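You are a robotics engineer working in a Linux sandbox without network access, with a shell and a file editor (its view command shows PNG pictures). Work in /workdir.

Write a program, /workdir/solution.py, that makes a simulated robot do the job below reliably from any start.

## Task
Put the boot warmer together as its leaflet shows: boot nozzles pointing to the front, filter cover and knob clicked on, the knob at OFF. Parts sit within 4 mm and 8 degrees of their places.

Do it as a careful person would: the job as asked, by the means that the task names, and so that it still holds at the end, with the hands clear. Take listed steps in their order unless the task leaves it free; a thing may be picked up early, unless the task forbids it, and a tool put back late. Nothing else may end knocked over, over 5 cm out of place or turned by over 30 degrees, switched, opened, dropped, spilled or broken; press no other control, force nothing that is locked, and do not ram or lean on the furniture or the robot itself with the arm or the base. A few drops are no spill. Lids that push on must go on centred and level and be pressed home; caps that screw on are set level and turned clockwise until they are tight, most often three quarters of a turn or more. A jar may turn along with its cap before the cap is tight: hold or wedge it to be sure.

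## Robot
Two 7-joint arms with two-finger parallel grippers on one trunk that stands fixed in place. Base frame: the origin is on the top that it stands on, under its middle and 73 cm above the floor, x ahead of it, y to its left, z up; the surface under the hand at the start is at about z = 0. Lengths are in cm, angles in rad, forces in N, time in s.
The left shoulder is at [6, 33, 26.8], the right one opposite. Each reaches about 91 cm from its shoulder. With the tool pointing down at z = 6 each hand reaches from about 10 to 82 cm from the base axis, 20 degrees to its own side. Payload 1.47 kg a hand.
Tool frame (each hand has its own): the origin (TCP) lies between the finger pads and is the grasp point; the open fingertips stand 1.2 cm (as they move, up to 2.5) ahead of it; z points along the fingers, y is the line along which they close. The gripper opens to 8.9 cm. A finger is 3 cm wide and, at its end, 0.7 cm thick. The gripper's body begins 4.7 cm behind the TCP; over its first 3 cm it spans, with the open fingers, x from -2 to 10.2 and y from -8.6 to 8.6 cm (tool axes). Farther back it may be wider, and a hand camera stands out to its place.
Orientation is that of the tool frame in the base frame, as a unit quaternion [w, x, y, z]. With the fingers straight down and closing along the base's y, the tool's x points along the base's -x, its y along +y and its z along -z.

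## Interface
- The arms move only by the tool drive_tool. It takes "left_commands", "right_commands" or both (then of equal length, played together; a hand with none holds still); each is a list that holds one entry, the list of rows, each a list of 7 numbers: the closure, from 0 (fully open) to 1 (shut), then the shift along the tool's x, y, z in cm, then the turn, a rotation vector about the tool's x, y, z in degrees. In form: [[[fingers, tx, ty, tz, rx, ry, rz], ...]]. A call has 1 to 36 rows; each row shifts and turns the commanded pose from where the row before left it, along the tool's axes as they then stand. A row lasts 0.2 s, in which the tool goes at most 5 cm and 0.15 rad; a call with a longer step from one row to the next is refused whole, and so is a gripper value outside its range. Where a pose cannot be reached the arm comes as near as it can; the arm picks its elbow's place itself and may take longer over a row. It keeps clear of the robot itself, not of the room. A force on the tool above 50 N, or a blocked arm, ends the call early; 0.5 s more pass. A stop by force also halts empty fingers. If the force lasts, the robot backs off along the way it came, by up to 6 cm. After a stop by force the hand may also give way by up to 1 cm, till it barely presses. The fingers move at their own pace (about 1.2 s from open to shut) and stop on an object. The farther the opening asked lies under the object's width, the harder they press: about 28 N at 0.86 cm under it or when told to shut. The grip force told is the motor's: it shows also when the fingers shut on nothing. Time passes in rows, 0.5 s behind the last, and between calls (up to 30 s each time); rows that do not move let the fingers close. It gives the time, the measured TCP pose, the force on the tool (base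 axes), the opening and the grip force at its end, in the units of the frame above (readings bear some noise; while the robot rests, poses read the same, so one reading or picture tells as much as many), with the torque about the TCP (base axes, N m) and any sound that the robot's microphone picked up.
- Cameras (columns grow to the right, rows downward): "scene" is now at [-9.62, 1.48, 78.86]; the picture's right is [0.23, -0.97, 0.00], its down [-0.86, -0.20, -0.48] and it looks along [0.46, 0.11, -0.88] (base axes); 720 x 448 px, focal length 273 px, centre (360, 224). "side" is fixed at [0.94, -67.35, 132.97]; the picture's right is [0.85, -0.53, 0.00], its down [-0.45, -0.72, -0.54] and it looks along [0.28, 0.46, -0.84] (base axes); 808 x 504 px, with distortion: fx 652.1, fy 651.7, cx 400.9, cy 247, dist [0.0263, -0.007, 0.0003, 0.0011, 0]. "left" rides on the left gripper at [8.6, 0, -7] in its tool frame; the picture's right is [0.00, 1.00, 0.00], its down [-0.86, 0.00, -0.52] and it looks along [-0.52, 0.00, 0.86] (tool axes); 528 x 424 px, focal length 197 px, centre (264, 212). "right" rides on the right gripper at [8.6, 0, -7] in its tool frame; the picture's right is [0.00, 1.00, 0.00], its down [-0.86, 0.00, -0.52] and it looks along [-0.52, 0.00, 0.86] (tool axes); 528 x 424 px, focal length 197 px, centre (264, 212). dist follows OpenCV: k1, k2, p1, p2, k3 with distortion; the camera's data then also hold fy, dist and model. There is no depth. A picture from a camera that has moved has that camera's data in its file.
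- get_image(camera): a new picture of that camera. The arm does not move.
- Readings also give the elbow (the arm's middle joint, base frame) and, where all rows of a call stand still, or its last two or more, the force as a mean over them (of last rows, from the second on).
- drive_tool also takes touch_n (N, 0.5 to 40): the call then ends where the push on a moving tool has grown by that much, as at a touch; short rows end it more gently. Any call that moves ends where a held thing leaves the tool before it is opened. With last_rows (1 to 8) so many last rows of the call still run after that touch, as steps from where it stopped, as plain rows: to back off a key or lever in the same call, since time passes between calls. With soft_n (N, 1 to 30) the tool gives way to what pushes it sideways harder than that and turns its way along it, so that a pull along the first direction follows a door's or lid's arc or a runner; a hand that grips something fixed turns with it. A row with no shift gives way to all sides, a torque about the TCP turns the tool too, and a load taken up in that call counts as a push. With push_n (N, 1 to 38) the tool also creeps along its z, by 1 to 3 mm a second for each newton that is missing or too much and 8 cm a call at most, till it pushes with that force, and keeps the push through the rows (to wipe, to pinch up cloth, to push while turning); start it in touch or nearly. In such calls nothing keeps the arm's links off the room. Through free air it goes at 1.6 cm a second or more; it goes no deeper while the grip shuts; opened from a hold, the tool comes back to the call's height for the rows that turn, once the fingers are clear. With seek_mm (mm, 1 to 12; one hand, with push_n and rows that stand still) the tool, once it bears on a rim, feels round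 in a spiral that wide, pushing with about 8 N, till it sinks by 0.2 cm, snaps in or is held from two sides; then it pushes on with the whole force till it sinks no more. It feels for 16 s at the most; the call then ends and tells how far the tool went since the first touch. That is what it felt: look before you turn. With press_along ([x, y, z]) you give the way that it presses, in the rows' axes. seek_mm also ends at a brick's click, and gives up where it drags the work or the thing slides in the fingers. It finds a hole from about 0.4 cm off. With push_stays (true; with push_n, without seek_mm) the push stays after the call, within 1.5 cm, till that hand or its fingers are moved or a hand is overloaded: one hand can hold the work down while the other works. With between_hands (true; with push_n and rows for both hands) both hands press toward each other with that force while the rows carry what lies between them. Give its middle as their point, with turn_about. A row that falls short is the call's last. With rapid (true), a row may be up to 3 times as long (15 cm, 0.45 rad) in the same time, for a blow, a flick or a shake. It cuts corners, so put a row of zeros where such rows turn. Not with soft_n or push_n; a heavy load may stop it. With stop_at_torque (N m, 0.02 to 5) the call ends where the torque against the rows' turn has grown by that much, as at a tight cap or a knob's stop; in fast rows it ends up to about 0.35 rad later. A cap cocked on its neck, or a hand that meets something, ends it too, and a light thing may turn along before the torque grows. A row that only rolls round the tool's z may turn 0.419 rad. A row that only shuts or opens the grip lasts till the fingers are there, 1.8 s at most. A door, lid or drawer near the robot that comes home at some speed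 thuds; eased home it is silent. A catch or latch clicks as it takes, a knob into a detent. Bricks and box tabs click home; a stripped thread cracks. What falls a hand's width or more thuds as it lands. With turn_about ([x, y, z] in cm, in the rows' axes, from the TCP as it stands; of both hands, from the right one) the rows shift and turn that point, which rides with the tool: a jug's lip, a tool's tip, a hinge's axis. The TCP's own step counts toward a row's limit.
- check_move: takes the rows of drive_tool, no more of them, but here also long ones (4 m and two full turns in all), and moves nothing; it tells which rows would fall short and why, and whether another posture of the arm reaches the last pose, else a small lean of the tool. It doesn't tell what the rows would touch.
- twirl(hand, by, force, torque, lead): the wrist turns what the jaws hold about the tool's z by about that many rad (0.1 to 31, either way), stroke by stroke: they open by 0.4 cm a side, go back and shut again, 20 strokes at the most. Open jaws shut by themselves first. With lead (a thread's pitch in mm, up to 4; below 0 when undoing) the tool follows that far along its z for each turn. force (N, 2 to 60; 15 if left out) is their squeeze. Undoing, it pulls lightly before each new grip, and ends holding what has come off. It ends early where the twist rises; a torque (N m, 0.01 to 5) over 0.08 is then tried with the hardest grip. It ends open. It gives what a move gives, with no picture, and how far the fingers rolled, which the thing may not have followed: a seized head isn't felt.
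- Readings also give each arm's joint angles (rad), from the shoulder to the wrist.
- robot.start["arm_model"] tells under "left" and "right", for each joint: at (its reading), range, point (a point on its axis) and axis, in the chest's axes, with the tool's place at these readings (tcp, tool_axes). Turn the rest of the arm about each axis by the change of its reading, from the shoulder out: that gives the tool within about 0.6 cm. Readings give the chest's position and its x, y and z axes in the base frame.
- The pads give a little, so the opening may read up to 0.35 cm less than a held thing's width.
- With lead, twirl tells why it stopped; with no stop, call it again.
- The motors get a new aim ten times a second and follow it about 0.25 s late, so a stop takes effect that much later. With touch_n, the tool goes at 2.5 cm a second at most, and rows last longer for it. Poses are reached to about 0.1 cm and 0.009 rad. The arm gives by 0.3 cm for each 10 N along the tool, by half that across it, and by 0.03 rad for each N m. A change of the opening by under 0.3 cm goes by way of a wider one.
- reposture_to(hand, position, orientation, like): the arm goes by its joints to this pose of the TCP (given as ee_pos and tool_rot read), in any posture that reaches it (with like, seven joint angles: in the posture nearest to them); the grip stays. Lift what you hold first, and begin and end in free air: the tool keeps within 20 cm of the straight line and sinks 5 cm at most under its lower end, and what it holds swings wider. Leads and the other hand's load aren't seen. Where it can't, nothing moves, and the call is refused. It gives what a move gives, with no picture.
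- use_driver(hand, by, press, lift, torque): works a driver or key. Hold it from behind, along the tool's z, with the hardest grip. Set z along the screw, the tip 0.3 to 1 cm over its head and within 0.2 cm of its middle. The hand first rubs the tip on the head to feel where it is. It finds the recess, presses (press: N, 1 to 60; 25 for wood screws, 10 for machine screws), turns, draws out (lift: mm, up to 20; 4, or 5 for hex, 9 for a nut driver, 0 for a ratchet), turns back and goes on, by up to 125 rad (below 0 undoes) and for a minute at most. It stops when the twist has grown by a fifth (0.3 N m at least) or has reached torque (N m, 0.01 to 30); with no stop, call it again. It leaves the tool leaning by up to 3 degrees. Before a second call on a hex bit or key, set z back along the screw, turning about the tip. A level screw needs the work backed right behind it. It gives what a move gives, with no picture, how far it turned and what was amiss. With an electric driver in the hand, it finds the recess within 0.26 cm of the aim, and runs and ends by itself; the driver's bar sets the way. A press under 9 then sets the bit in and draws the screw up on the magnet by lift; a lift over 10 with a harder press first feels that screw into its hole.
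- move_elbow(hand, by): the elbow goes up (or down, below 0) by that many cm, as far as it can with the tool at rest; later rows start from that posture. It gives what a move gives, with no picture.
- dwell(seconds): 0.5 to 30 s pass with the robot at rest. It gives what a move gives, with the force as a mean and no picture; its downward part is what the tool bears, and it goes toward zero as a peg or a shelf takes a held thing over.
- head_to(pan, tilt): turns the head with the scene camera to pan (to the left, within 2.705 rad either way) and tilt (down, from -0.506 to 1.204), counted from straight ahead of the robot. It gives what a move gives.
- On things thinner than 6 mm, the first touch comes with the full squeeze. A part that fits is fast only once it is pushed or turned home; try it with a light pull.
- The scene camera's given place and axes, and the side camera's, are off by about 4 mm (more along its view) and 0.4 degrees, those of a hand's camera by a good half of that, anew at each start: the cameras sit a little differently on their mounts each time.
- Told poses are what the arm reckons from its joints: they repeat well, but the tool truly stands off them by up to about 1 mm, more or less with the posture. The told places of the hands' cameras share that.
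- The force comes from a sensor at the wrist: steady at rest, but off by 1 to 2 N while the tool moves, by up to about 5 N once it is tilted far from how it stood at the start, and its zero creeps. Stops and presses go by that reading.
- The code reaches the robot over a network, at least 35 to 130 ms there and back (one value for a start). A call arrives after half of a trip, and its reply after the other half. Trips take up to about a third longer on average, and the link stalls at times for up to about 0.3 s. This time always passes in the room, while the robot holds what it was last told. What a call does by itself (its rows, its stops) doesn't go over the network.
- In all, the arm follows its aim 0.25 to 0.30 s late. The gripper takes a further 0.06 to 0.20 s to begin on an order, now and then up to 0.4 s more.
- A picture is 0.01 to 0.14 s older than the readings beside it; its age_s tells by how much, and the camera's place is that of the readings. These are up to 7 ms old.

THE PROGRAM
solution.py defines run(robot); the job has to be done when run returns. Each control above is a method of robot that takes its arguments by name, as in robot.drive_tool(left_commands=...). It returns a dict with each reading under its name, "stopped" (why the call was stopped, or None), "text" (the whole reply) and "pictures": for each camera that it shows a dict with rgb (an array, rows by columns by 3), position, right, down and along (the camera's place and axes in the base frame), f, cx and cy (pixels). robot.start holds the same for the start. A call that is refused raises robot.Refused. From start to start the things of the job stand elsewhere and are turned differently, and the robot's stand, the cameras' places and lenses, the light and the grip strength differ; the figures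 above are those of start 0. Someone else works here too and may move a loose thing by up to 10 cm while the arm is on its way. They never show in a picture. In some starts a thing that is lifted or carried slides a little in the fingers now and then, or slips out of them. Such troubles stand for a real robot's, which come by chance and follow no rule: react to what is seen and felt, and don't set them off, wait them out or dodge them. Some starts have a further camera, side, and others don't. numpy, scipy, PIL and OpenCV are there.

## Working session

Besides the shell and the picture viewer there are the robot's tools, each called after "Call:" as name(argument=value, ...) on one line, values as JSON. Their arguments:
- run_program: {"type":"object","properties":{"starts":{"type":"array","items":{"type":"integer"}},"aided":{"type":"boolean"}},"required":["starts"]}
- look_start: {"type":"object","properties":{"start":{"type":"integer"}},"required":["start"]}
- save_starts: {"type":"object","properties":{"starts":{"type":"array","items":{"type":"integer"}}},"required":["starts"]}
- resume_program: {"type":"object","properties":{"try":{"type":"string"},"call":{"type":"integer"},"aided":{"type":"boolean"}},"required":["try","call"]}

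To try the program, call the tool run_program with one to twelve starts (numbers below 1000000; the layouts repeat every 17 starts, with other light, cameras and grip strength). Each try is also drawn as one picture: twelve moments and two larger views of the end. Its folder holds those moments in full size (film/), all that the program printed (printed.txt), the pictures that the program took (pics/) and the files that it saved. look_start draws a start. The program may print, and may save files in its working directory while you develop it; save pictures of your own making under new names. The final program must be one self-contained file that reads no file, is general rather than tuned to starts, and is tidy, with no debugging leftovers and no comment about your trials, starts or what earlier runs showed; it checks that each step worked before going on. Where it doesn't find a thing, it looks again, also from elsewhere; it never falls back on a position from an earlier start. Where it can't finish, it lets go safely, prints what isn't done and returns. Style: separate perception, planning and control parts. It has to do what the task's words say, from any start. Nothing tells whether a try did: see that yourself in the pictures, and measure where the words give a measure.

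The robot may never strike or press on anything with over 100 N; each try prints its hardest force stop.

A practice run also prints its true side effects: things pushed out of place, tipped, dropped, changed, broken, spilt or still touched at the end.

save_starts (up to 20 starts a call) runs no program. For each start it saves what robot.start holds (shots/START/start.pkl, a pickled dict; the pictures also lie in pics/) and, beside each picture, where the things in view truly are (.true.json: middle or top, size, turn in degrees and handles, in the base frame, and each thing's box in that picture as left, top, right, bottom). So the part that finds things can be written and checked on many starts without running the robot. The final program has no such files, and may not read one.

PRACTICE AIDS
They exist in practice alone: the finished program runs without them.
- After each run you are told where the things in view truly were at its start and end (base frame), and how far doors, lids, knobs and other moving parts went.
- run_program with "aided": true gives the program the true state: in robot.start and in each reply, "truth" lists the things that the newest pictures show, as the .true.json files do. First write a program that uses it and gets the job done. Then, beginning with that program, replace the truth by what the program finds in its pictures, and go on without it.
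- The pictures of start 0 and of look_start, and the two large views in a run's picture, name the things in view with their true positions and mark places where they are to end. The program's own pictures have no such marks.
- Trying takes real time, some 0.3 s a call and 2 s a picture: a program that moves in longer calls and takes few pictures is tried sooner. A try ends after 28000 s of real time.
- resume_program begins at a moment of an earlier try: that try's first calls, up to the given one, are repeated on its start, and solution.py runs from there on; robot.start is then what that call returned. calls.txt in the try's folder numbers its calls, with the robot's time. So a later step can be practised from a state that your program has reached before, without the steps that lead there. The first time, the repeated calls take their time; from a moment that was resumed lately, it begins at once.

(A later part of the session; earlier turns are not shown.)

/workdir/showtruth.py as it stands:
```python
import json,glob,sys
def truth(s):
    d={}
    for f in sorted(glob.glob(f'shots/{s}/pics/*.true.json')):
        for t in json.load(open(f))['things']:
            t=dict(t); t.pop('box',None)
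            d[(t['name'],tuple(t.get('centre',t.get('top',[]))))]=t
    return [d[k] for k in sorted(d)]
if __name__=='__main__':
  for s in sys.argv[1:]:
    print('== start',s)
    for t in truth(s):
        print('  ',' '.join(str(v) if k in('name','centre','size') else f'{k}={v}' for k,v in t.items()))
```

```bash
cd /workdir; python3 -c "
import pickle,numpy as np
np.set_printoptions(precision=2,suppress=True)
for i in range(17):
    s=pickle.load(open(f'shots/{i}/start.pkl','rb'))
    print(i,s['left_ee_pos'],s['left_tool_rot'],s['right_ee_pos'],s['right_tool_rot'],s['head pan, tilt'] if 'head pan, tilt' in s else None, s['chest position'])
    for c,p in s['pictures'].items():
        print('    ',c,p['position'],p['along'],p['f'],p['rgb'].shape, p.get('dist'))
"
```

```text
0 [40.28, 22.83, 37.59] [0.0, -0.001, 1.0, 0.0] [37.14, -12.43, 35.73] [0.0, 0.0, 1.0, 0.0] [0.229, 1.075] [0.01, 0.01, 26.8]
     scene [-9.62  1.48 78.86] [ 0.46  0.11 -0.88] 272.7 (448, 720, 3) None
     right [ 28.6  -12.48  42.75] [ 0.52  0.   -0.86] 197.1 (424, 528, 3) None
     left [31.75 22.8  44.7 ] [ 0.52  0.   -0.86] 197.1 (424, 528, 3) None
     side [  0.94 -67.35 132.97] [ 0.28  0.46 -0.84] 652.1 (504, 808, 3) [ 0.03 -0.01  0.    0.    0.  ]
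1 [36.95, 12.94, 32.35] [0.0, 0.001, 1.0, 0.001] [39.92, -23.45, 33.71] [0.0, 0.0, 1.0, 0.0] None [-0.0, 0.02, 26.81]
     scene [ 31.04 -90.49  88.1 ] [ 0.03  0.66 -0.75] 372.4 (448, 720, 3) None
     right [ 31.33 -23.38  40.73] [ 0.52  0.   -0.86] 197.1 (424, 528, 3) None
     left [28.34 12.94 39.44] [ 0.52  0.   -0.86] 197.1 (424, 528, 3) None
     side [ -4.44  -1.45 116.69] [ 0.37 -0.06 -0.92] 683.7 (504, 808, 3) [ 0.03 -0.01  0.    0.    0.  ]
2 [35.43, 16.77, 34.57] [0.001, -0.001, 1.0, 0.0] [37.69, -10.78, 32.96] [0.001, 0.0, 1.0, 0.0] None [0.0, -0.0, 26.8]
     scene [  17.56 -102.91  103.12] [ 0.06  0.73 -0.68] 607.4 (448, 720, 3) None
     right [ 29.16 -10.8   39.94] [ 0.52 -0.   -0.85] 197.1 (424, 528, 3) None
     left [26.89 16.73 41.63] [ 0.52  0.   -0.85] 197.1 (424, 528, 3) None
     side [ -7.76  30.09 142.22] [ 0.25 -0.18 -0.95] 675.8 (504, 808, 3) [ 0.03 -0.01  0.    0.    0.  ]
3 [30.99, 23.97, 38.81] [0.0, 0.0, 1.0, 0.0] [43.33, -33.03, 35.71] [0.0, 0.0, 1.0, 0.0] None [0.01, -0.01, 26.81]
     scene [ 37.24 -97.03 160.79] [-0.05  0.56 -0.83] 615.4 (448, 720, 3) None
     right [ 34.78 -32.99  42.75] [ 0.52 -0.   -0.86] 197.1 (424, 528, 3) None
     left [22.39 23.97 45.92] [ 0.52 -0.   -0.86] 197.1 (424, 528, 3) None
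     side [-22.49 -53.01 128.72] [ 0.38  0.36 -0.85] 683.7 (504, 808, 3) [ 0.03 -0.01  0.    0.    0.  ]
4 [40.64, 22.2, 34.29] [0.0, -0.001, 1.0, 0.0] [36.54, -14.03, 35.13] [0.0, -0.001, 1.0, 0.0] None [-0.01, 0.01, 26.78]
     scene [-15.53  38.31  94.18] [ 0.44 -0.36 -0.82] 582.8 (448, 720, 3) None
     right [ 27.93 -14.14  42.13] [ 0.52  0.   -0.86] 197.1 (424, 528, 3) None
     left [32.11 22.14 41.36] [ 0.52  0.   -0.86] 197.1 (424, 528, 3) None
     side [ 27.07 -76.67  69.21] [ 0.05  0.77 -0.64] 490.4 (504, 808, 3) [ 0.03 -0.01  0.    0.    0.  ]
5 [37.47, 11.28, 35.79] [0.0, -0.001, 1.0, 0.0] [37.82, -26.76, 33.12] [0.001, 0.0, 1.0, 0.0] None [-0.0, 0.0, 26.8]
     scene [-16.21  36.85  92.62] [ 0.51 -0.45 -0.73] 568.1 (448, 720, 3) None
     right [ 29.29 -26.72  40.18] [ 0.52 -0.   -0.86] 197.1 (424, 528, 3) None
     left [28.93 11.31 42.89] [ 0.52 -0.   -0.86] 197.1 (424, 528, 3) None
     side [ -3.87  -5.65 147.12] [ 0.24 -0.01 -0.97] 683.7 (504, 808, 3) [ 0.03 -0.01  0.    0.    0.  ]
6 [37.22, 27.54, 32.46] [0.0, 0.0, 1.0, 0.0] [38.08, -9.27, 28.88] [0.0, 0.001, 1.0, 0.0] None [0.02, 0.0, 26.81]
     scene [ 5.94 91.28 67.26] [ 0.24 -0.75 -0.62] 451.5 (448, 720, 3) None
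     right [29.53 -9.24 35.89] [ 0.52 -0.   -0.86] 197.1 (424, 528, 3) None
     left [28.64 27.59 39.54] [ 0.52 -0.   -0.86] 197.1 (424, 528, 3) None
     side [  17.77 -108.81   83.87] [ 0.15  0.8  -0.58] 683.7 (504, 808, 3) [ 0.03 -0.01  0.    0.    0.  ]
7 [35.91, 15.65, 36.61] [0.0, 0.002, 1.0, 0.001] [37.16, -12.43, 32.82] [0.0, 0.0, 1.0, 0.0] None [0.02, 0.01, 26.81]
     scene [  28.97 -115.21  147.28] [ 0.06  0.64 -0.77] 615.4 (448, 720, 3) None
     right [ 28.64 -12.43  39.86] [ 0.52  0.   -0.86] 197.1 (424, 528, 3) None
     left [27.37 15.7  43.7 ] [ 0.52  0.   -0.86] 197.1 (424, 528, 3) None
     side [  8.52 -88.6   49.99] [ 0.32  0.84 -0.44] 550.2 (504, 808, 3) [ 0.03 -0.01  0.    0.    0.  ]
8 [42.95, 23.86, 32.45] [-0.001, 0.0, 1.0, 0.0] [43.34, -33.0, 32.58] [0.001, -0.001, 1.0, 0.001] None [-0.01, -0.01, 26.81]
     scene [ 47.19 151.62 103.96] [-0.12 -0.84 -0.53] 615.4 (448, 720, 3) None
     right [ 34.72 -32.98  39.61] [ 0.52  0.   -0.86] 197.1 (424, 528, 3) None
     left [34.37 23.83 39.55] [ 0.52  0.   -0.86] 197.1 (424, 528, 3) None
     side [  9.89 -90.71  43.9 ] [ 0.34  0.86 -0.37] 576.6 (504, 808, 3) [ 0.03 -0.01  0.    0.    0.  ]
9 [36.03, 51.32, 35.75] [0.0, 0.001, 1.0, 0.0] [66.53, -33.01, 21.61] [0.0, 0.0, 1.0, 0.0] None [-0.01, -0.02, 26.8]
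     scene [-49.78  95.23  99.83] [ 0.54 -0.59 -0.61] 615.4 (448, 720, 3) None
     right [ 57.95 -33.04  28.65] [ 0.52 -0.   -0.86] 197.1 (424, 528, 3) None
     left [27.46 51.31 42.86] [ 0.52 -0.   -0.86] 197.1 (424, 528, 3) None
     side [ 31.28 128.26  99.82] [ 0.01 -0.78 -0.62] 683.7 (504, 808, 3) [ 0.03 -0.01  0.    0.    0.  ]
10 [35.73, 16.06, 37.85] [0.0, 0.0, 1.0, 0.0] [33.91, -19.59, 36.83] [-0.001, 0.0, 1.0, 0.0] None [0.01, 0.0, 26.79]
     scene [ 46.92 -90.6   69.8 ] [-0.15  0.77 -0.61] 458.9 (448, 720, 3) None
     right [ 25.42 -19.57  43.88] [ 0.52 -0.   -0.86] 197.1 (424, 528, 3) None
     left [27.18 16.06 44.93] [ 0.52  0.   -0.85] 197.1 (424, 528, 3) None
     side [ 6.94 69.55 69.8 ] [ 0.39 -0.69 -0.61] 634.8 (504, 808, 3) [ 0.03 -0.01  0.    0.    0.  ]
11 [38.88, 25.16, 34.11] [0.0, -0.001, 1.0, 0.0] [49.37, -8.94, 30.55] [0.0, -0.001, 1.0, 0.0] None [0.0, 0.01, 26.8]
     scene [13.91 88.6  78.04] [ 0.15 -0.68 -0.71] 436.5 (448, 720, 3) None
     right [40.84 -9.01 37.54] [ 0.52  0.   -0.86] 197.1 (424, 528, 3) None
     left [30.35 25.14 41.18] [ 0.52  0.   -0.85] 197.1 (424, 528, 3) None
     side [  1.56  10.51 119.14] [ 0.27 -0.09 -0.96] 683.7 (504, 808, 3) [ 0.03 -0.01  0.    0.    0.  ]
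12 [48.69, 8.74, 31.95] [0.0, -0.001, 1.0, 0.0] [40.32, -22.7, 29.25] [0.0, -0.001, 1.0, 0.0] None [0.0, -0.0, 26.8]
     scene [ 43.27 -93.3   81.24] [-0.13  0.65 -0.75] 497.2 (448, 720, 3) None
     right [ 31.74 -22.79  36.28] [ 0.52 -0.   -0.86] 197.1 (424, 528, 3) None
     left [40.13  8.7  39.02] [ 0.52  0.   -0.86] 197.1 (424, 528, 3) None
     side [ -18.09 -100.76   55.38] [ 0.49  0.74 -0.45] 660.0 (504, 808, 3) [ 0.03 -0.01  0.    0.    0.  ]
13 [34.37, 30.97, 35.95] [0.0, 0.0, 1.0, 0.0] [46.27, 0.03, 36.72] [0.0, 0.0, 1.0, 0.0] None [0.0, -0.01, 26.79]
     scene [-36.26 -81.77 150.05] [ 0.38  0.5  -0.78] 615.4 (448, 720, 3) None
     right [37.76  0.06 43.76] [ 0.52 -0.   -0.86] 197.1 (424, 528, 3) None
     left [25.82 31.02 43.01] [ 0.52  0.   -0.86] 197.1 (424, 528, 3) None
     side [  2.74   9.66 112.93] [ 0.28  0.01 -0.96] 683.7 (504, 808, 3) [ 0.03 -0.01  0.    0.    0.  ]
14 [35.66, 34.5, 35.03] [0.0, -0.001, 1.0, 0.0] [31.73, -4.43, 37.92] [0.0, 0.0, 1.0, 0.0] None [-0.0, 0.01, 26.79]
     scene [ 1.34 50.19 97.85] [ 0.35 -0.41 -0.84] 458.9 (448, 720, 3) None
     right [23.2  -4.47 44.98] [ 0.52 -0.   -0.86] 197.1 (424, 528, 3) None
     left [27.1  34.49 42.13] [ 0.52  0.   -0.86] 197.1 (424, 528, 3) None
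     side [ 61.95 -70.78  73.54] [-0.26  0.7  -0.66] 525.3 (504, 808, 3) [ 0.03 -0.01  0.    0.    0.  ]
15 [36.38, 14.51, 37.2] [0.001, 0.0, 1.0, 0.0] [41.47, -20.56, 31.98] [0.0, 0.0, 1.0, 0.0] None [-0.02, -0.0, 26.81]
     scene [62.34 71.36 79.51] [-0.37 -0.65 -0.66] 551.0 (448, 720, 3) None
     right [ 32.85 -20.48  39.02] [ 0.52  0.   -0.86] 197.1 (424, 528, 3) None
     left [27.78 14.55 44.28] [ 0.52 -0.   -0.86] 197.1 (424, 528, 3) None
     side [ -69.42 -142.85   54.89] [ 0.62  0.75 -0.23] 683.7 (504, 808, 3) [ 0.03 -0.01  0.    0.    0.  ]
16 [43.4, 16.06, 28.74] [0.0, 0.0, 1.0, 0.0] [35.36, -16.84, 33.26] [0.0, 0.0, 1.0, 0.0] None [0.0, 0.0, 26.8]
     scene [-45.29 108.77 128.53] [ 0.45 -0.6  -0.66] 615.4 (448, 720, 3) None
     right [ 26.74 -16.83  40.31] [ 0.52  0.   -0.86] 197.1 (424, 528, 3) None
     left [34.79 16.03 35.82] [ 0.52  0.   -0.86] 197.1 (424, 528, 3) None
     side [11.57 84.2  58.08] [ 0.16 -0.84 -0.51] 548.7 (504, 808, 3) [ 0.03 -0.01  0.    0.    0.  ]
```

View /workdir/runs/002_start4/pics/000_scene.png

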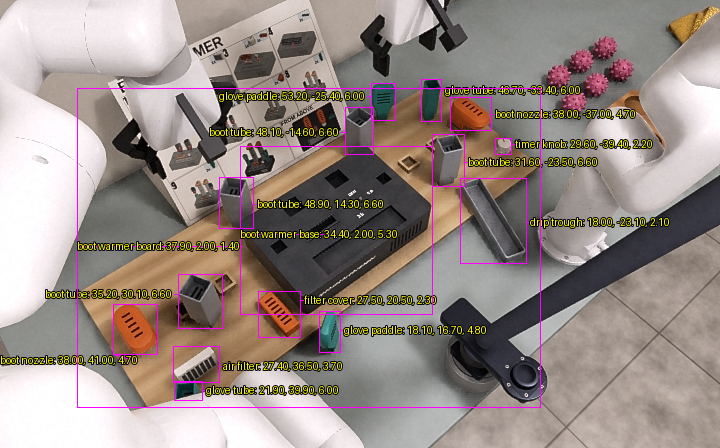

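```bash
cd /workdir; python3 -c "
import cv2,numpy as np
i=cv2.imread('shots/4/pics/000_scene.png')
cv2.imwrite('pics/a.png',cv2.resize(i[0:400,60:600],None,fx=2.6,fy=2.6,interpolation=cv2.INTER_CUBIC))
"
```

```text
(no output)
```

View /workdir/pics/a.png

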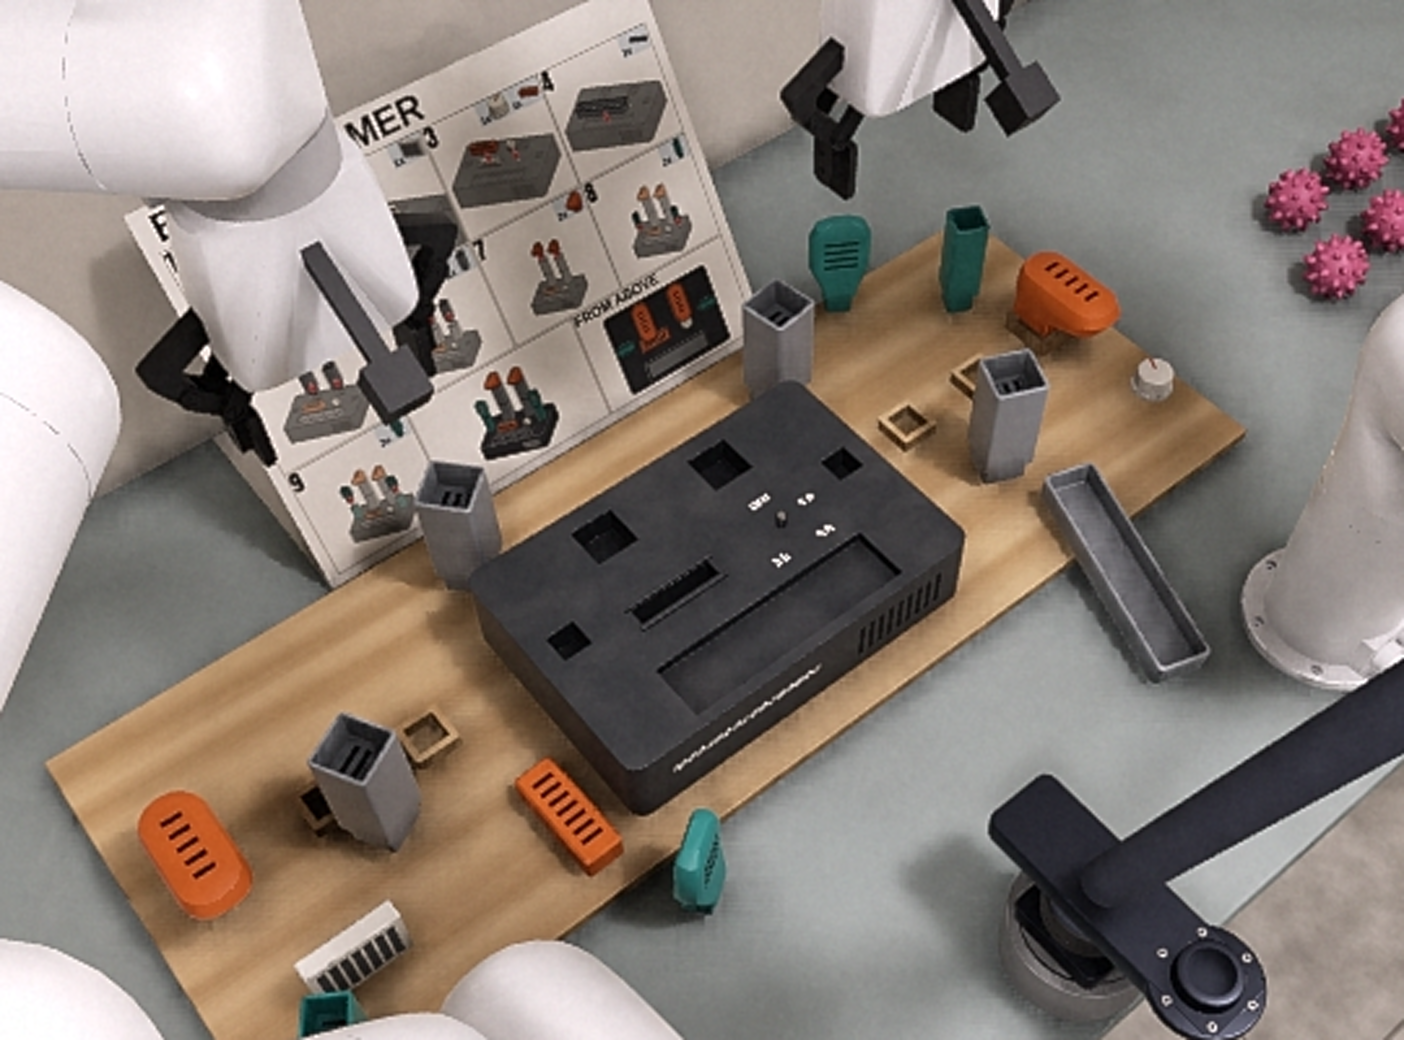

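```bash
cd /workdir; python3 showtruth.py 8 | grep -i -E "leaflet|base|board"; mkdir -p dev; cat > dev/mini.py <<'E'
import numpy as np, pickle
from scipy.spatial.transform import Rotation as Rot
def quat_R(q): return Rot.from_quat([q[1],q[2],q[3],q[0]]).as_matrix()
def R_quat(R):
    x,y,z,w=Rot.from_matrix(R).as_quat(); return [float(w),float(x),float(y),float(z)]
DOWN=np.diag([-1.,1.,-1.])
def Rz(d): return Rot.from_euler('z',d,degrees=True).as_matrix()
def Ry(d): return Rot.from_euler('y',d,degrees=True).as_matrix()
def Rx(d): return Rot.from_euler('x',d,degrees=True).as_matrix()
class Bot:
    def __init__(s,robot):
        s.r=robot; s.last=robot.start; s.grip={'left':0.,'right':0.}; s.shots=[]
    def pose(s,h): return np.array(s.last[h+'_ee_pos'],float),quat_R(s.last[h+'_tool_rot'])
    def rows(s,h,wps,step=4.5,ang=0.14,g=None):
        p,R=s.pose(h); g=s.grip[h] if g is None else g; rows=[]
        for p1,R1 in wps:
            p1=np.array(p1,float); R1=R if R1 is None else R1
            rv=Rot.from_matrix(R.T@R1).as_rotvec()
            n=max(1,int(np.ceil(max(np.linalg.norm(p1-p)/step,np.linalg.norm(rv)/ang))))
            d=(p1-p)/n; dR=Rot.from_rotvec(rv/n).as_matrix()
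            for i in range(n):
                rows.append([g,*map(float,R.T@d),*map(float,np.degrees(rv/n))]); R=R@dR
            p=p1
        return rows
    def drive(s,h,rows,**k):
        for i in range(0,len(rows),36):
            s.last=s.r.drive_tool(**{h+'_commands':[rows[i:i+36]]},**k)
            if s.last['stopped']: print('STOP',s.last['stopped']); break
        return s.last
    def go(s,h,p,R=None,step=4.5,**k):
        r=s.drive(h,s.rows(h,[(p,R)],step),**k)
        q,Q=s.pose(h); print(h,'go',np.round(p,2),'err',np.round(q-p,2),None if R is None else np.round(np.degrees(Rot.from_matrix(Q@R.T).as_rotvec()),2),'F',r[h+'_wrist_force'],'t',r['time'])
        return r
    def fingers(s,h,g):
        s.grip[h]=g; r=s.drive(h,[[g,0,0,0,0,0,0]]); print(h,'grip',g,r[h+'_finger_gap'],r[h+'_gripper_force']); return r
    def shot(s,h,name):
        r=s.r.get_image(camera=h); p=r['pictures'][h]
        pickle.dump(dict(pic=p,pose=s.pose(h) if h in('left','right') else None,truth=r.get('truth')),open(name+'.pkl','wb'))
        return r
E
cat dev/mini.py > solution.py; cat >> solution.py <<'E'
def run(robot):
    b=Bot(robot)
    print(robot.start['truth'][:2] if 'truth' in robot.start else None)
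    r=b.go('right',[35,-35,36],DOWN)
    print(r['text']); print(r.keys(), r['pictures'].keys())
    # leaflet
    R=Ry(-35)@DOWN
    for i,(y,z) in enumerate([(2,32),(-5,27),(9,27),(9,18),(-5,18)]):
        b.go('left',[48 if i==0 else 51,y,z+ (0 if i==0 else 2)],R)
        r=b.shot('left',f'leaf{i}')
    print(r['text']); print(r.keys())
    b.go('left',[42,2,30],DOWN); b.shot('left','base0')
    R=Ry(20)@DOWN
    b.go('left',[36,2,20],R); b.shot('left','base1')
    b.go('left',[36,-4,15],R); b.shot('left','base2')
    b.go('left',[36,8,15],R); b.shot('left','base3')
    b.go('left',[36,8,25],R)
    b.go('left',[36,30,20],R); b.shot('left','l0')
    b.go('right',[36,-34,20],R); b.shot('right','r0')
E
```

```text
   boot warmer base [34.4, -3.0, 5.3] [30.0, 20.0, 8.1] yaw=-90.0 tilt=0 foot_top_z=[1.2, 9.3]
   boot warmer leaflet [64.7, -3.0, 13.3] [42.0, 19.3, 26.5] yaw=-90.0 tilt=0 foot_top_z=[0.0, 26.5]
```

Call:
run_program(starts=[0], aided=true)

```text
start 0: the program ran to its end; ended at 20 s after 24 calls; force stops 0; side effects: none; picture: runs/003_start0/film.png
truly, at the start (base frame, cm): boot tube middle [35.2, 55.4, 2.1], turned 162.0 degrees; boot tube middle [46.5, -18.3, 6.6], turned 61.0 degrees; boot tube middle [52.1, 31.8, 6.6], turned -54.0 degrees; boot tube middle [46.8, -32.4, 6.6], turned -164.0 degrees; boot nozzle middle [38.0, 41.0, 4.7], turned -90.0 degrees; glove tube middle [34.1, 28.6, 6.0], turned 112.0 degrees; glove paddle middle [32.8, 21.3, 6.0], turned -61.0 degrees; boot nozzle middle [38.0, -37.0, 4.7], turned -90.0 degrees; glove tube middle [57.8, -22.5, 4.8], turned 78.0 degrees; glove paddle middle [64.7, -36.8, 1.3], turned -103.0 degrees; air filter middle [27.4, 36.5, 3.7], turned -90.0 degrees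; drip trough middle [22.5, -26.5, 2.4], turned -34.0 degrees; filter cover middle [27.4, 25.0, 2.3], turned -90.0 degrees; timer knob middle [26.7, -39.2, 2.2], turned -65.0 degrees; boot warmer base middle [34.4, 2.0, 5.3], turned -90.0 degrees; boot warmer board middle [37.9, 2.0, 1.4], turned -90.0 degrees
truly, at the end (base frame, cm): boot tube middle [35.2, 55.4, 2.1], turned 162.0 degrees; boot tube middle [46.5, -18.3, 6.6], turned 61.0 degrees; boot tube middle [52.1, 31.8, 6.6], turned -54.0 degrees; boot tube middle [46.8, -32.4, 6.6], turned -164.0 degrees; boot nozzle middle [38.0, 41.0, 4.7], turned -90.0 degrees; glove tube middle [34.1, 28.6, 6.0], turned 112.0 degrees; glove paddle middle [32.8, 21.3, 6.0], turned -61.0 degrees; boot nozzle middle [38.0, -37.0, 4.7], turned -90.0 degrees; glove tube middle [57.8, -22.5, 4.8], turned 78.0 degrees; glove paddle middle [64.7, -36.8, 1.3], turned -103.0 degrees; air filter middle [27.4, 36.5, 3.7], turned -90.0 degrees; drip trough middle [22.5, -26.5, 2.4], turned -34.0 degrees; filter cover middle [27.4, 25.0, 2.3], turned -90.0 degrees; timer knob middle [26.7, -39.2, 2.2], turned -65.0 degrees; boot warmer base middle [34.4, 2.0, 5.3], turned -90.0 degrees; dryer ball middle [28.2, -61.1, 2.6], turned -176.0 degrees
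2, 12.0]}]
right go [ 35 -35  36] err [0.08 0.15 0.03] [0. 0. 0.] F [-0.1, -0.2, 0.0] t 2.6
time: 2.6
left_ee_pos: [40.28, 22.83, 37.59]
left_tool_rot: [0.0, -0.001, 1.0, 0.0]
left_wrist_force: [-0.1, 0.0, -0.1]
left_wrist_torque: [0.0, 0.0, 0.0]
left_finger_gap: 8.89
left_gripper_force: 0.1
left_joint angles: [1.396, -0.627, -0.754, 1.979, -0.415, 1.642, -2.426]
left_elbow: [7.1, 47.52, 52.79]
right_ee_pos: [35.08, -34.85, 36.03]
right_tool_rot: [0.0, 0.0, 1.0, 0.0]
right_wrist_force: [-0.1, -0.2, 0.0]
right_wrist_torque: [0.02, -0.03, 0.0]
right_finger_gap: 8.89
right_gripper_force: 0.1
right_joint angles: [0.859, -0.808, -0.559, 2.192, -0.396, 1.667, -2.73]
right_elbow: [-3.69, -48.5, 50.29]
right joints allow a turn about the tool's z of: [6.283, -1.396]
chest position: [0.01, 0.01, 26.8]
chest axes: [[1.0, 0.0, 0.0], [0.0, 1.0, 0.0], [0.0, 0.0, 1.0]]
head pan, tilt: [0.229, 1.075]
dict_keys(['stopped', 'text', 'time', 'left_ee_pos', 'left_tool_rot', 'left_wrist_force', 'left_wrist_torque', 'left_finger_gap', 'left_gripper_force', 'left_joint angles', 'left_elbow', 'right_ee_pos', 'right_tool_rot', 'right_wrist_force', 'right_wrist_torque', 'right_finger_gap', 'right_gripper_force', 'right_joint angles', 'right_elbow', "right joints allow a turn about the tool's z of", 'chest position', 'chest axes', 'head pan, tilt', 'truth', 'pictures']) dict_keys([])
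left go [48  2 32] err [0.01 0.07 0.05] [ 0.14  0.2  -0.07] F [0.7, 2.0, 0.6] t 4.4
left go [51 -5 29] err [ 0.   -0.1  -0.03] [ 0.03  0.09 -0.11] F [0.6, 2.1, 0.4] t 5.7
left go [51  9 29] err [-0.08 -0.02 -0.04] [-0.22 -0.06 -0.07] F [0.4, 2.1, 0.4] t 7.2
left go [51  9 20] err [0.04 0.09 0.01] [ 0.04 -0.17  0.25] F [0.6, 2.0, 0.7] t 8.2
left go [51 -5 20] err [ 0.04 -0.07  0.  ] [ 0.14  0.09 -0.07] F [0.7, 2.2, 0.7] t 9.7
taken
dict_keys(['stopped', 'text', 'taken', 'truth', 'pictures'])
left go [42  2 30] err [-0.08  0.07  0.01] [-0.46 -0.23  0.  ] F [-0.2, 0.0, 0.0] t 11.6
left go [36  2 20] err [0.04 0.01 0.04] [ 0.43  0.04 -0.19] F [0.0, -1.5, 0.0] t 12.8
left go [36 -4 15] err [ 0.   -0.04 -0.05] [0.15 0.15 0.21] F [-0.3, -1.4, -0.1] t 14.0
left go [36  8 15] err [-0.07  0.11 -0.08] [-0.34  0.04  0.06] F [-0.4, -1.3, -0.4] t 15.4
left go [36  8 25] err [-0.03 -0.04  0.03] [ 0.   -0.19  0.  ] F [-0.6, -1.4, -0.6] t 16.7
left go [36 30 20] err [0.07 0.   0.01] [-0.09 -0.08  0.13] F [-0.7, -1.2, -0.5] t 18.6
right go [ 36 -34  20] err [-0.07 -0.09 -0.03] [0.   0.28 0.  ] F [-0.2, 0.0, -0.4] t 20.1
```

```bash
cd /workdir; ls -R runs/003_start0 | head -60; cat runs/003_start0/calls.txt | head -30
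```

```text
runs/003_start0:
base0.pkl
base1.pkl
base2.pkl
base3.pkl
calls.txt
film
film.png
l0.pkl
leaf0.pkl
leaf1.pkl
leaf2.pkl
leaf3.pkl
leaf4.pkl
pics
printed.txt
r0.pkl
solution.py

runs/003_start0/film:
00_0s.png
01_0s.png
02_6s.png
03_6s.png
04_6s.png
05_12s.png
06_12s.png
07_17s.png
08_17s.png
09_17s.png
10_20s.png
11_20s.png

runs/003_start0/pics:
000_left.json
000_left.png
000_right.json
000_right.png
000_scene.json
000_scene.png
000_side.json
000_side.png
003_left.json
003_left.png
006_left.json
006_left.png
008_left.json
008_left.png
010_left.json
010_left.png
012_left.json
012_left.png
015_left.json
015_left.png
017_left.json
017_left.png
019_left.json
019_left.png
021_left.json
021_left.png
1 2.6 s drive_tool
2 4.4 s drive_tool
3 4.5 s get_image
4 5.7 s drive_tool
5 5.8 s get_image
6 7.2 s drive_tool
7 7.2 s get_image
8 8.2 s drive_tool
9 8.3 s get_image
10 9.7 s drive_tool
11 9.8 s get_image
12 11.6 s drive_tool
13 11.6 s get_image
14 12.8 s drive_tool
15 12.9 s get_image
16 14.0 s drive_tool
17 14.0 s get_image
18 15.4 s drive_tool
19 15.5 s get_image
20 16.7 s drive_tool
21 18.6 s drive_tool
22 18.7 s get_image
23 20.1 s drive_tool
24 20.2 s get_image
```

```bash
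cd /workdir; cat > dev/leaf.py <<'E'
import pickle,numpy as np,cv2,sys
def proj(p,P):
    d=P-p['position']; z=d@p['along']
    return np.stack([p['cx']+p['f']*(d@p['right'])/z,p['cy']+p['f']*(d@p['down'])/z],-1)
ims=[pickle.load(open(f'runs/003_start0/leaf{i}.pkl','rb'))['pic'] for i in range(5)]
cv2.imwrite('pics/a.png',np.vstack([np.hstack([cv2.resize(ims[i]['rgb'][:300,:,::-1],None,fx=1.5,fy=1.5,interpolation=cv2.INTER_CUBIC) for i in r]) for r in ([0,1],[2,3],[4,4])]))
E
python3 dev/leaf.py
```

```text
(no output)
```

View /workdir/pics/a.png

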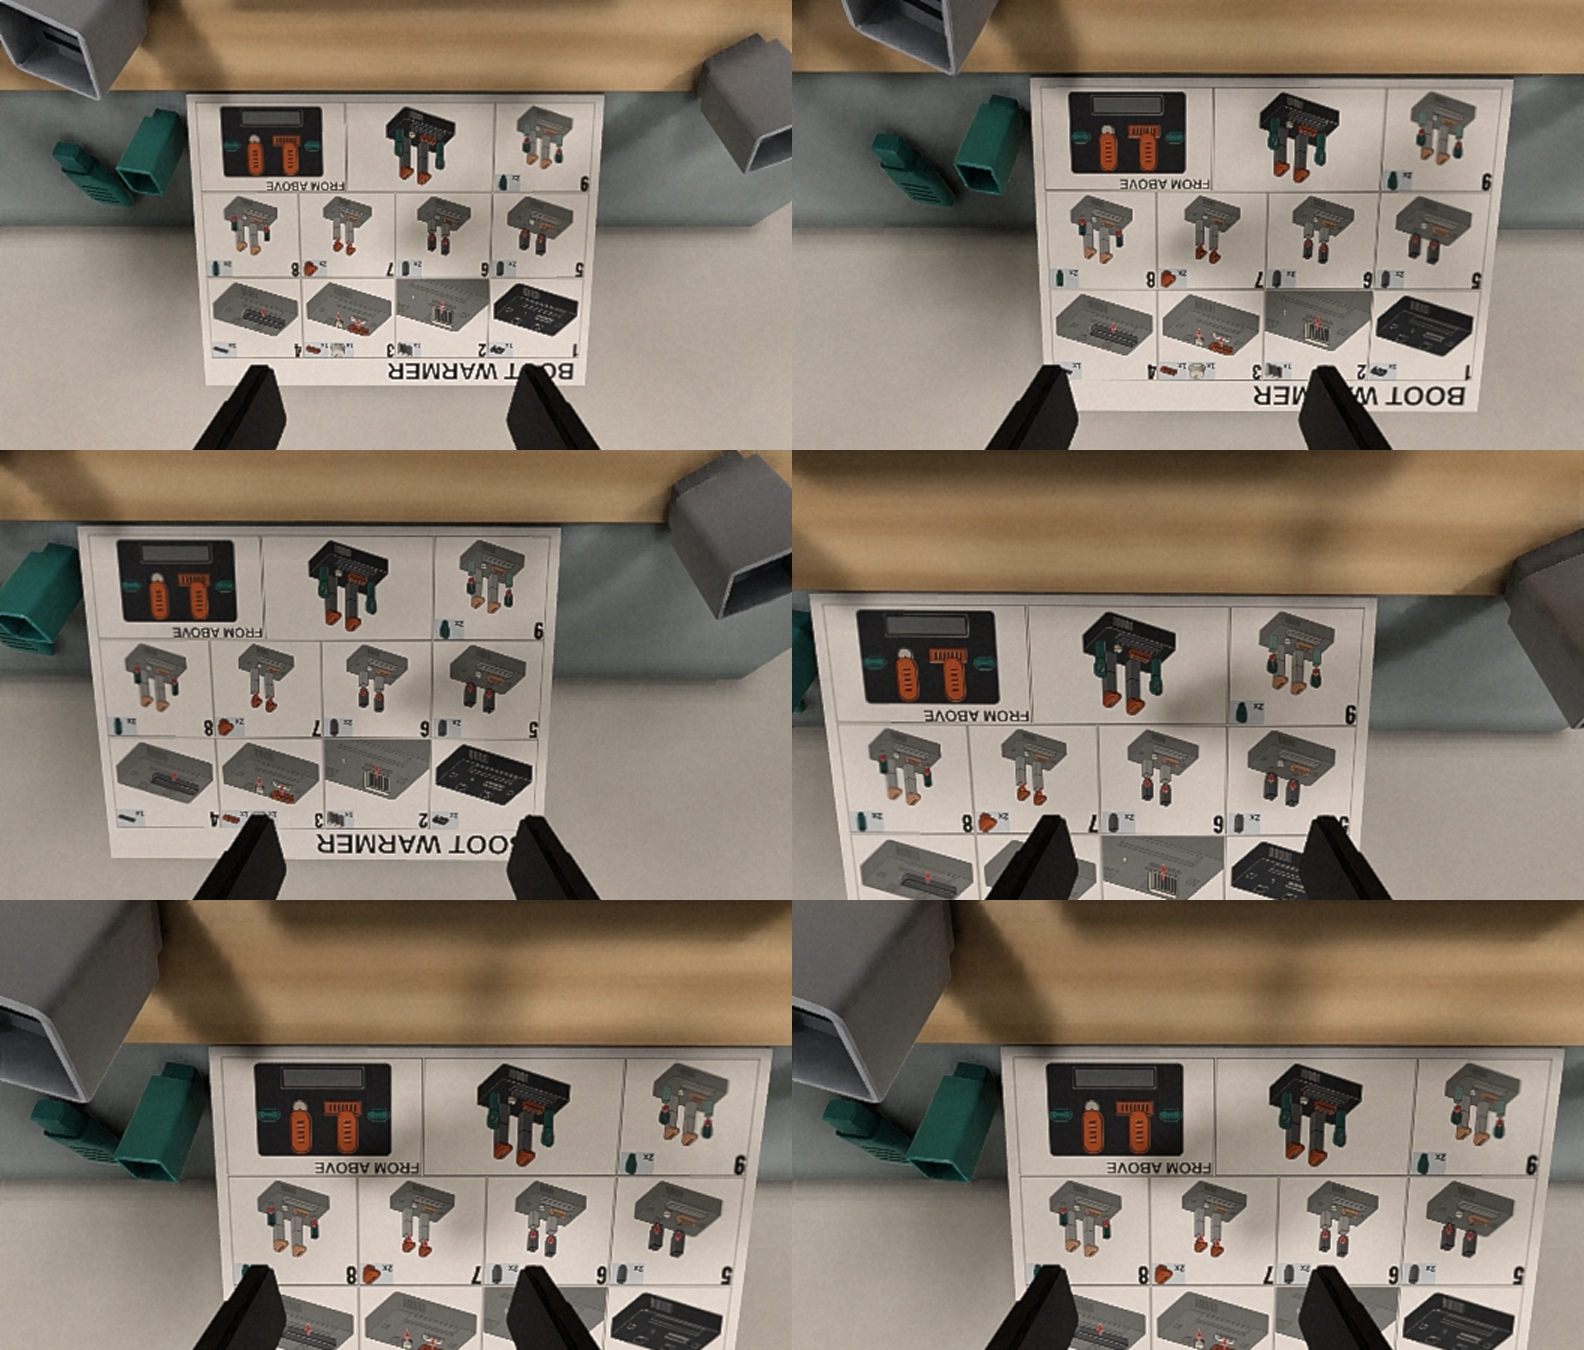

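```bash
cd /workdir; cat > dev/mont.py <<'E'
import pickle,numpy as np,cv2,sys
# usage: mont.py out scale cols files...
out,sc,cols=sys.argv[1],float(sys.argv[2]),int(sys.argv[3])
ims=[]
for f in sys.argv[4:]:
    crop=None
    if ':' in f: f,c=f.split(':'); crop=[int(v) for v in c.split(',')]
    im=pickle.load(open(f,'rb'))['pic']['rgb'][:,:,::-1] if f.endswith('pkl') else cv2.imread(f)
    if crop: im=im[crop[1]:crop[3],crop[0]:crop[2]]
    im=cv2.resize(im,None,fx=sc,fy=sc,interpolation=cv2.INTER_CUBIC)
    cv2.putText(im,f.split('/')[-1],(4,14),0,0.45,(0,255,255),1)
    ims.append(im)
H=max(i.shape[0] for i in ims); W=max(i.shape[1] for i in ims)
ims=[cv2.copyMakeBorder(i,0,H-i.shape[0],0,W-i.shape[1],0) for i in ims]
while len(ims)%cols: ims.append(np.zeros_like(ims[0]))
cv2.imwrite(out,np.vstack([np.hstack(ims[j:j+cols]) for j in range(0,len(ims),cols)]))
E
R=runs/003_start0; python3 dev/mont.py pics/a.png 1.5 2 $R/base0.pkl:0,0,528,330 $R/base1.pkl:0,0,528,330 $R/base2.pkl:0,0,528,330 $R/base3.pkl:0,0,528,330 $R/l0.pkl:0,0,528,330 $R/r0.pkl:0,0,528,330
```

```text
(no output)
```

View /workdir/pics/a.png

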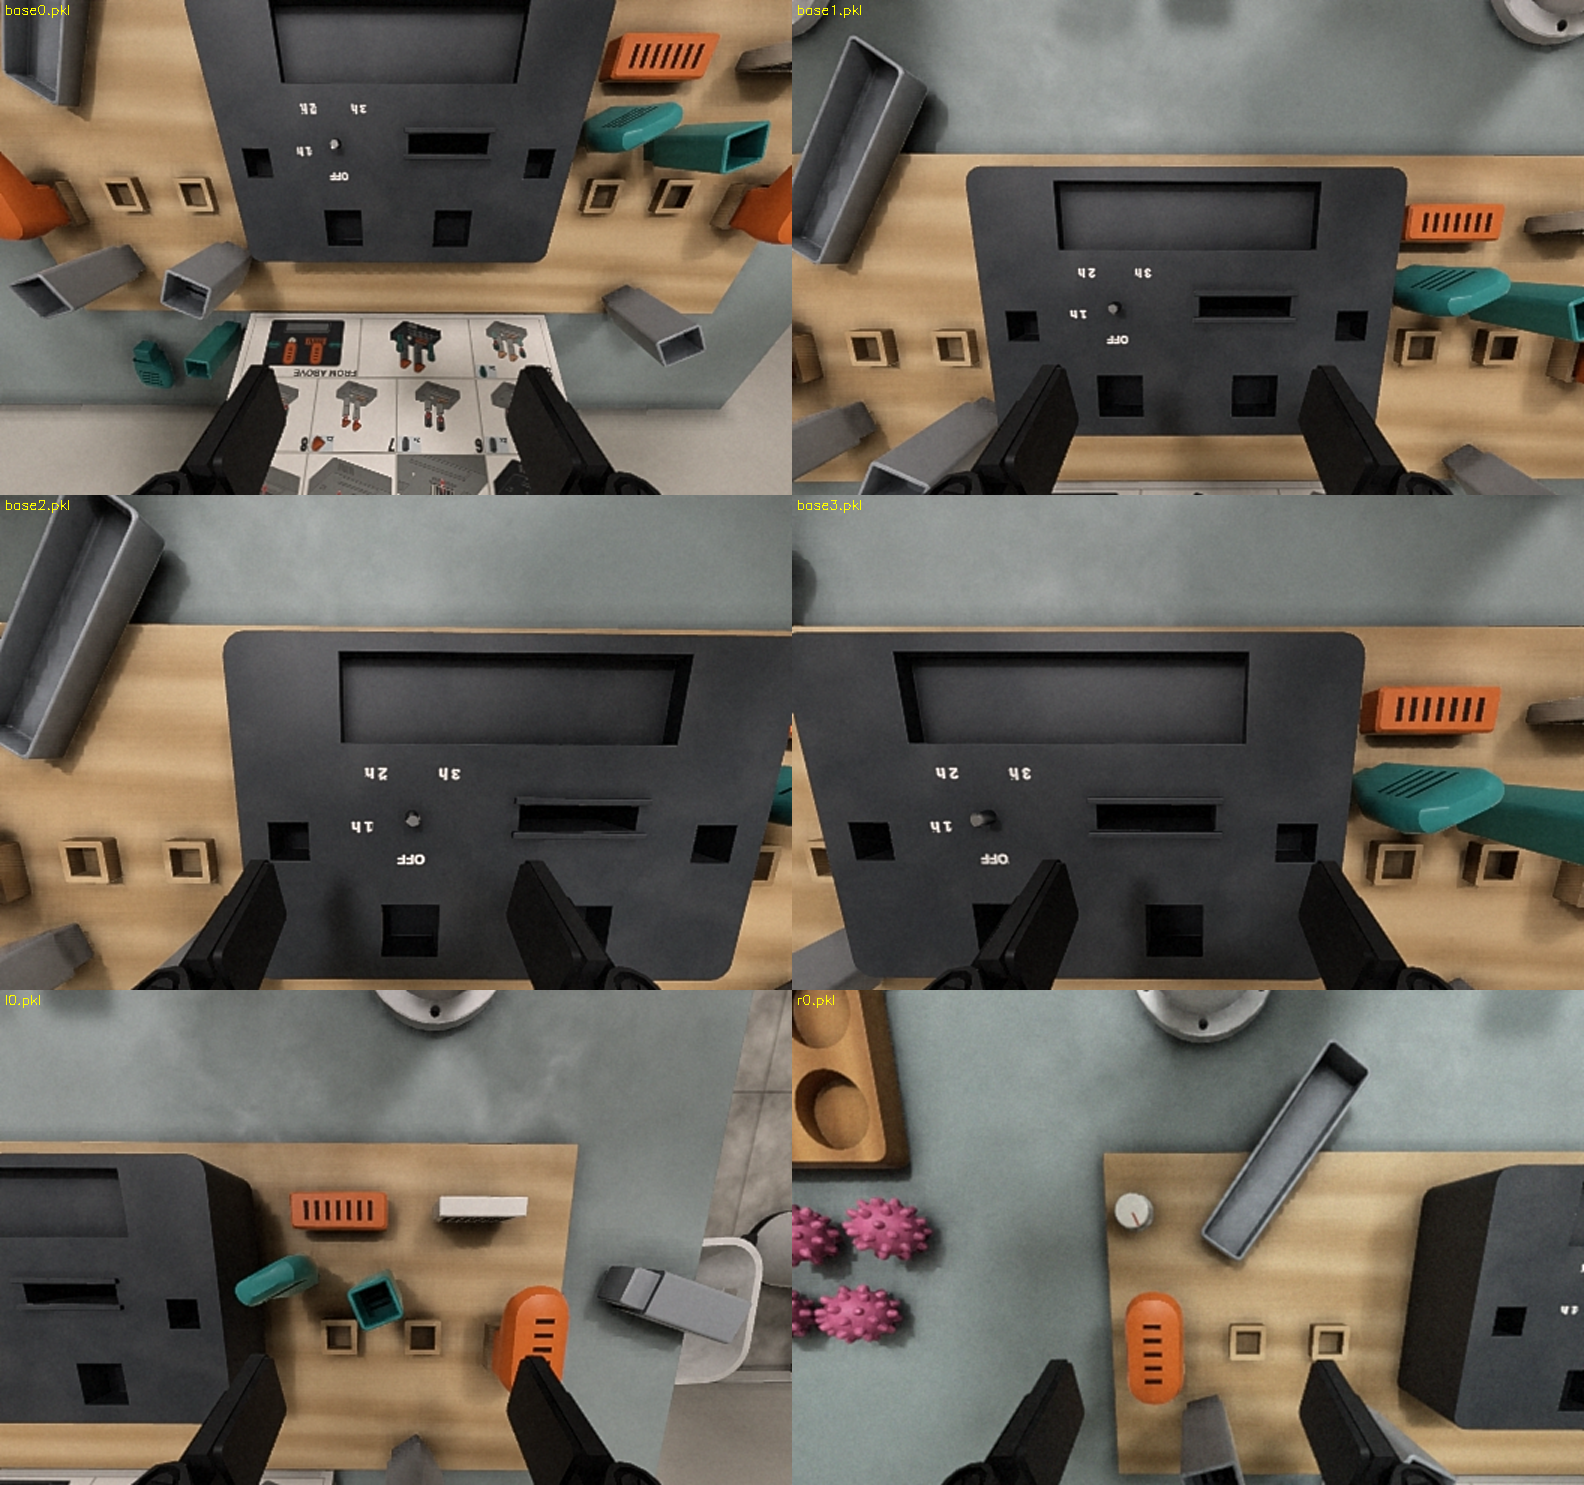

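```bash
cd /workdir; cat >> dev/mini.py <<'E'
CAM_T=np.array([8.6,0,-7.])
def look_pose(target,dist,az,el,lead=12.):
    """Tool pose whose camera sits dist from the target (azimuth az, elevation el), seeing it lead degrees off the tool's z."""
    d=-np.array([np.cos(np.radians(el))*np.cos(np.radians(az)),np.cos(np.radians(el))*np.sin(np.radians(az)),np.sin(np.radians(el))])
    c=np.array(target,float)-dist*d
    R=Rz(az-180)@Ry(-(90-el-lead))@DOWN
    return c-R@CAM_T,R
E
cat dev/mini.py > solution.py; cat >> solution.py <<'E'
def run(robot):
    b=Bot(robot)
    b.go('right',[35,-38,36],DOWN)
    n=np.array([-0.81,0,0.59])
    for i,(y,s) in enumerate([(7,0.74),(-3,0.74),(-11,0.74),(15,0.74),(-10,0.25),(2,0.25)]):
        t=np.array([55+19.3*s,y,26.5*s])
        p,R=look_pose(t,13,180,50 if s<0.5 else 42,lead=15)
        b.go('left',p,R); b.shot('left',f'leaf{i}')
    b.go('left',[40,0,25],DOWN)
    k=0
    for t,lst in [([35,-3,8.5],[(12.5,180,90,10),(13,180,55,20),(13,130,55,20),(13,230,55,20),(13,90,55,20)]),([35,7,8],[(12.5,180,90,10),(13,180,55,20),(13,100,55,20)]),([41,7,8],[(12.5,180,90,10),(12.5,180,65,20)]),([36,15,8],[(13.5,180,90,10)])]:
        for d,az,el,ld in lst:
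            p,R=look_pose(t,d,az,el,ld); b.go('left',p,R); b.shot('left',f'base{k}'); k+=1
    b.go('left',[35,30,35],DOWN)
    k=0
    for t,lst in [([27.4,25,2.3],[(14,180,90,0),(16,180,50,20)]),([27.4,36.5,4],[(14,180,90,0),(16,180,50,20)]),([34.1,28.6,9],[(14,180,90,0)]),([32.8,21.3,8],[(16,180,55,20)]),([38,41,5],[(15,180,90,0),(17,180,50,20),(17,110,45,20)]),([35.2,55.4,2],[(16,180,90,0),(18,180,55,20)])]:
        for d,az,el,ld in lst:
            p,R=look_pose(t,d,az,el,ld)
            q,Q=b.pose('left'); b.go('left',[q[0],q[1],19],Q); b.go('left',[p[0],p[1],19],R); b.go('left',p,R); b.shot('left',f'l{k}'); k+=1
    b.go('left',[35,40,35],DOWN)
    k=0
    for t,lst in [([26.7,-39.2,2.2],[(13,180,90,0),(13,180,55,20),(13,240,50,20)]),([22.5,-26.5,2.4],[(18,180,90,0)]),([46.5,-18.3,10],[(13,180,90,0),(14,180,65,10)]),([38,-37,5],[(15,180,90,0),(17,270,45,20)]),([64.7,-36.8,1.3],[(15,180,90,0),(16,250,55,20)])]:
        for d,az,el,ld in lst:
            p,R=look_pose(t,d,az,el,ld)
            q,Q=b.pose('right'); b.go('right',[q[0],q[1],19],Q); b.go('right',[p[0],p[1],19],R); b.go('right',p,R); b.shot('right',f'r{k}'); k+=1
    q,Q=b.pose('right'); b.go('right',[q[0],q[1],25],Q)
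E
```

```text
(no output)
```

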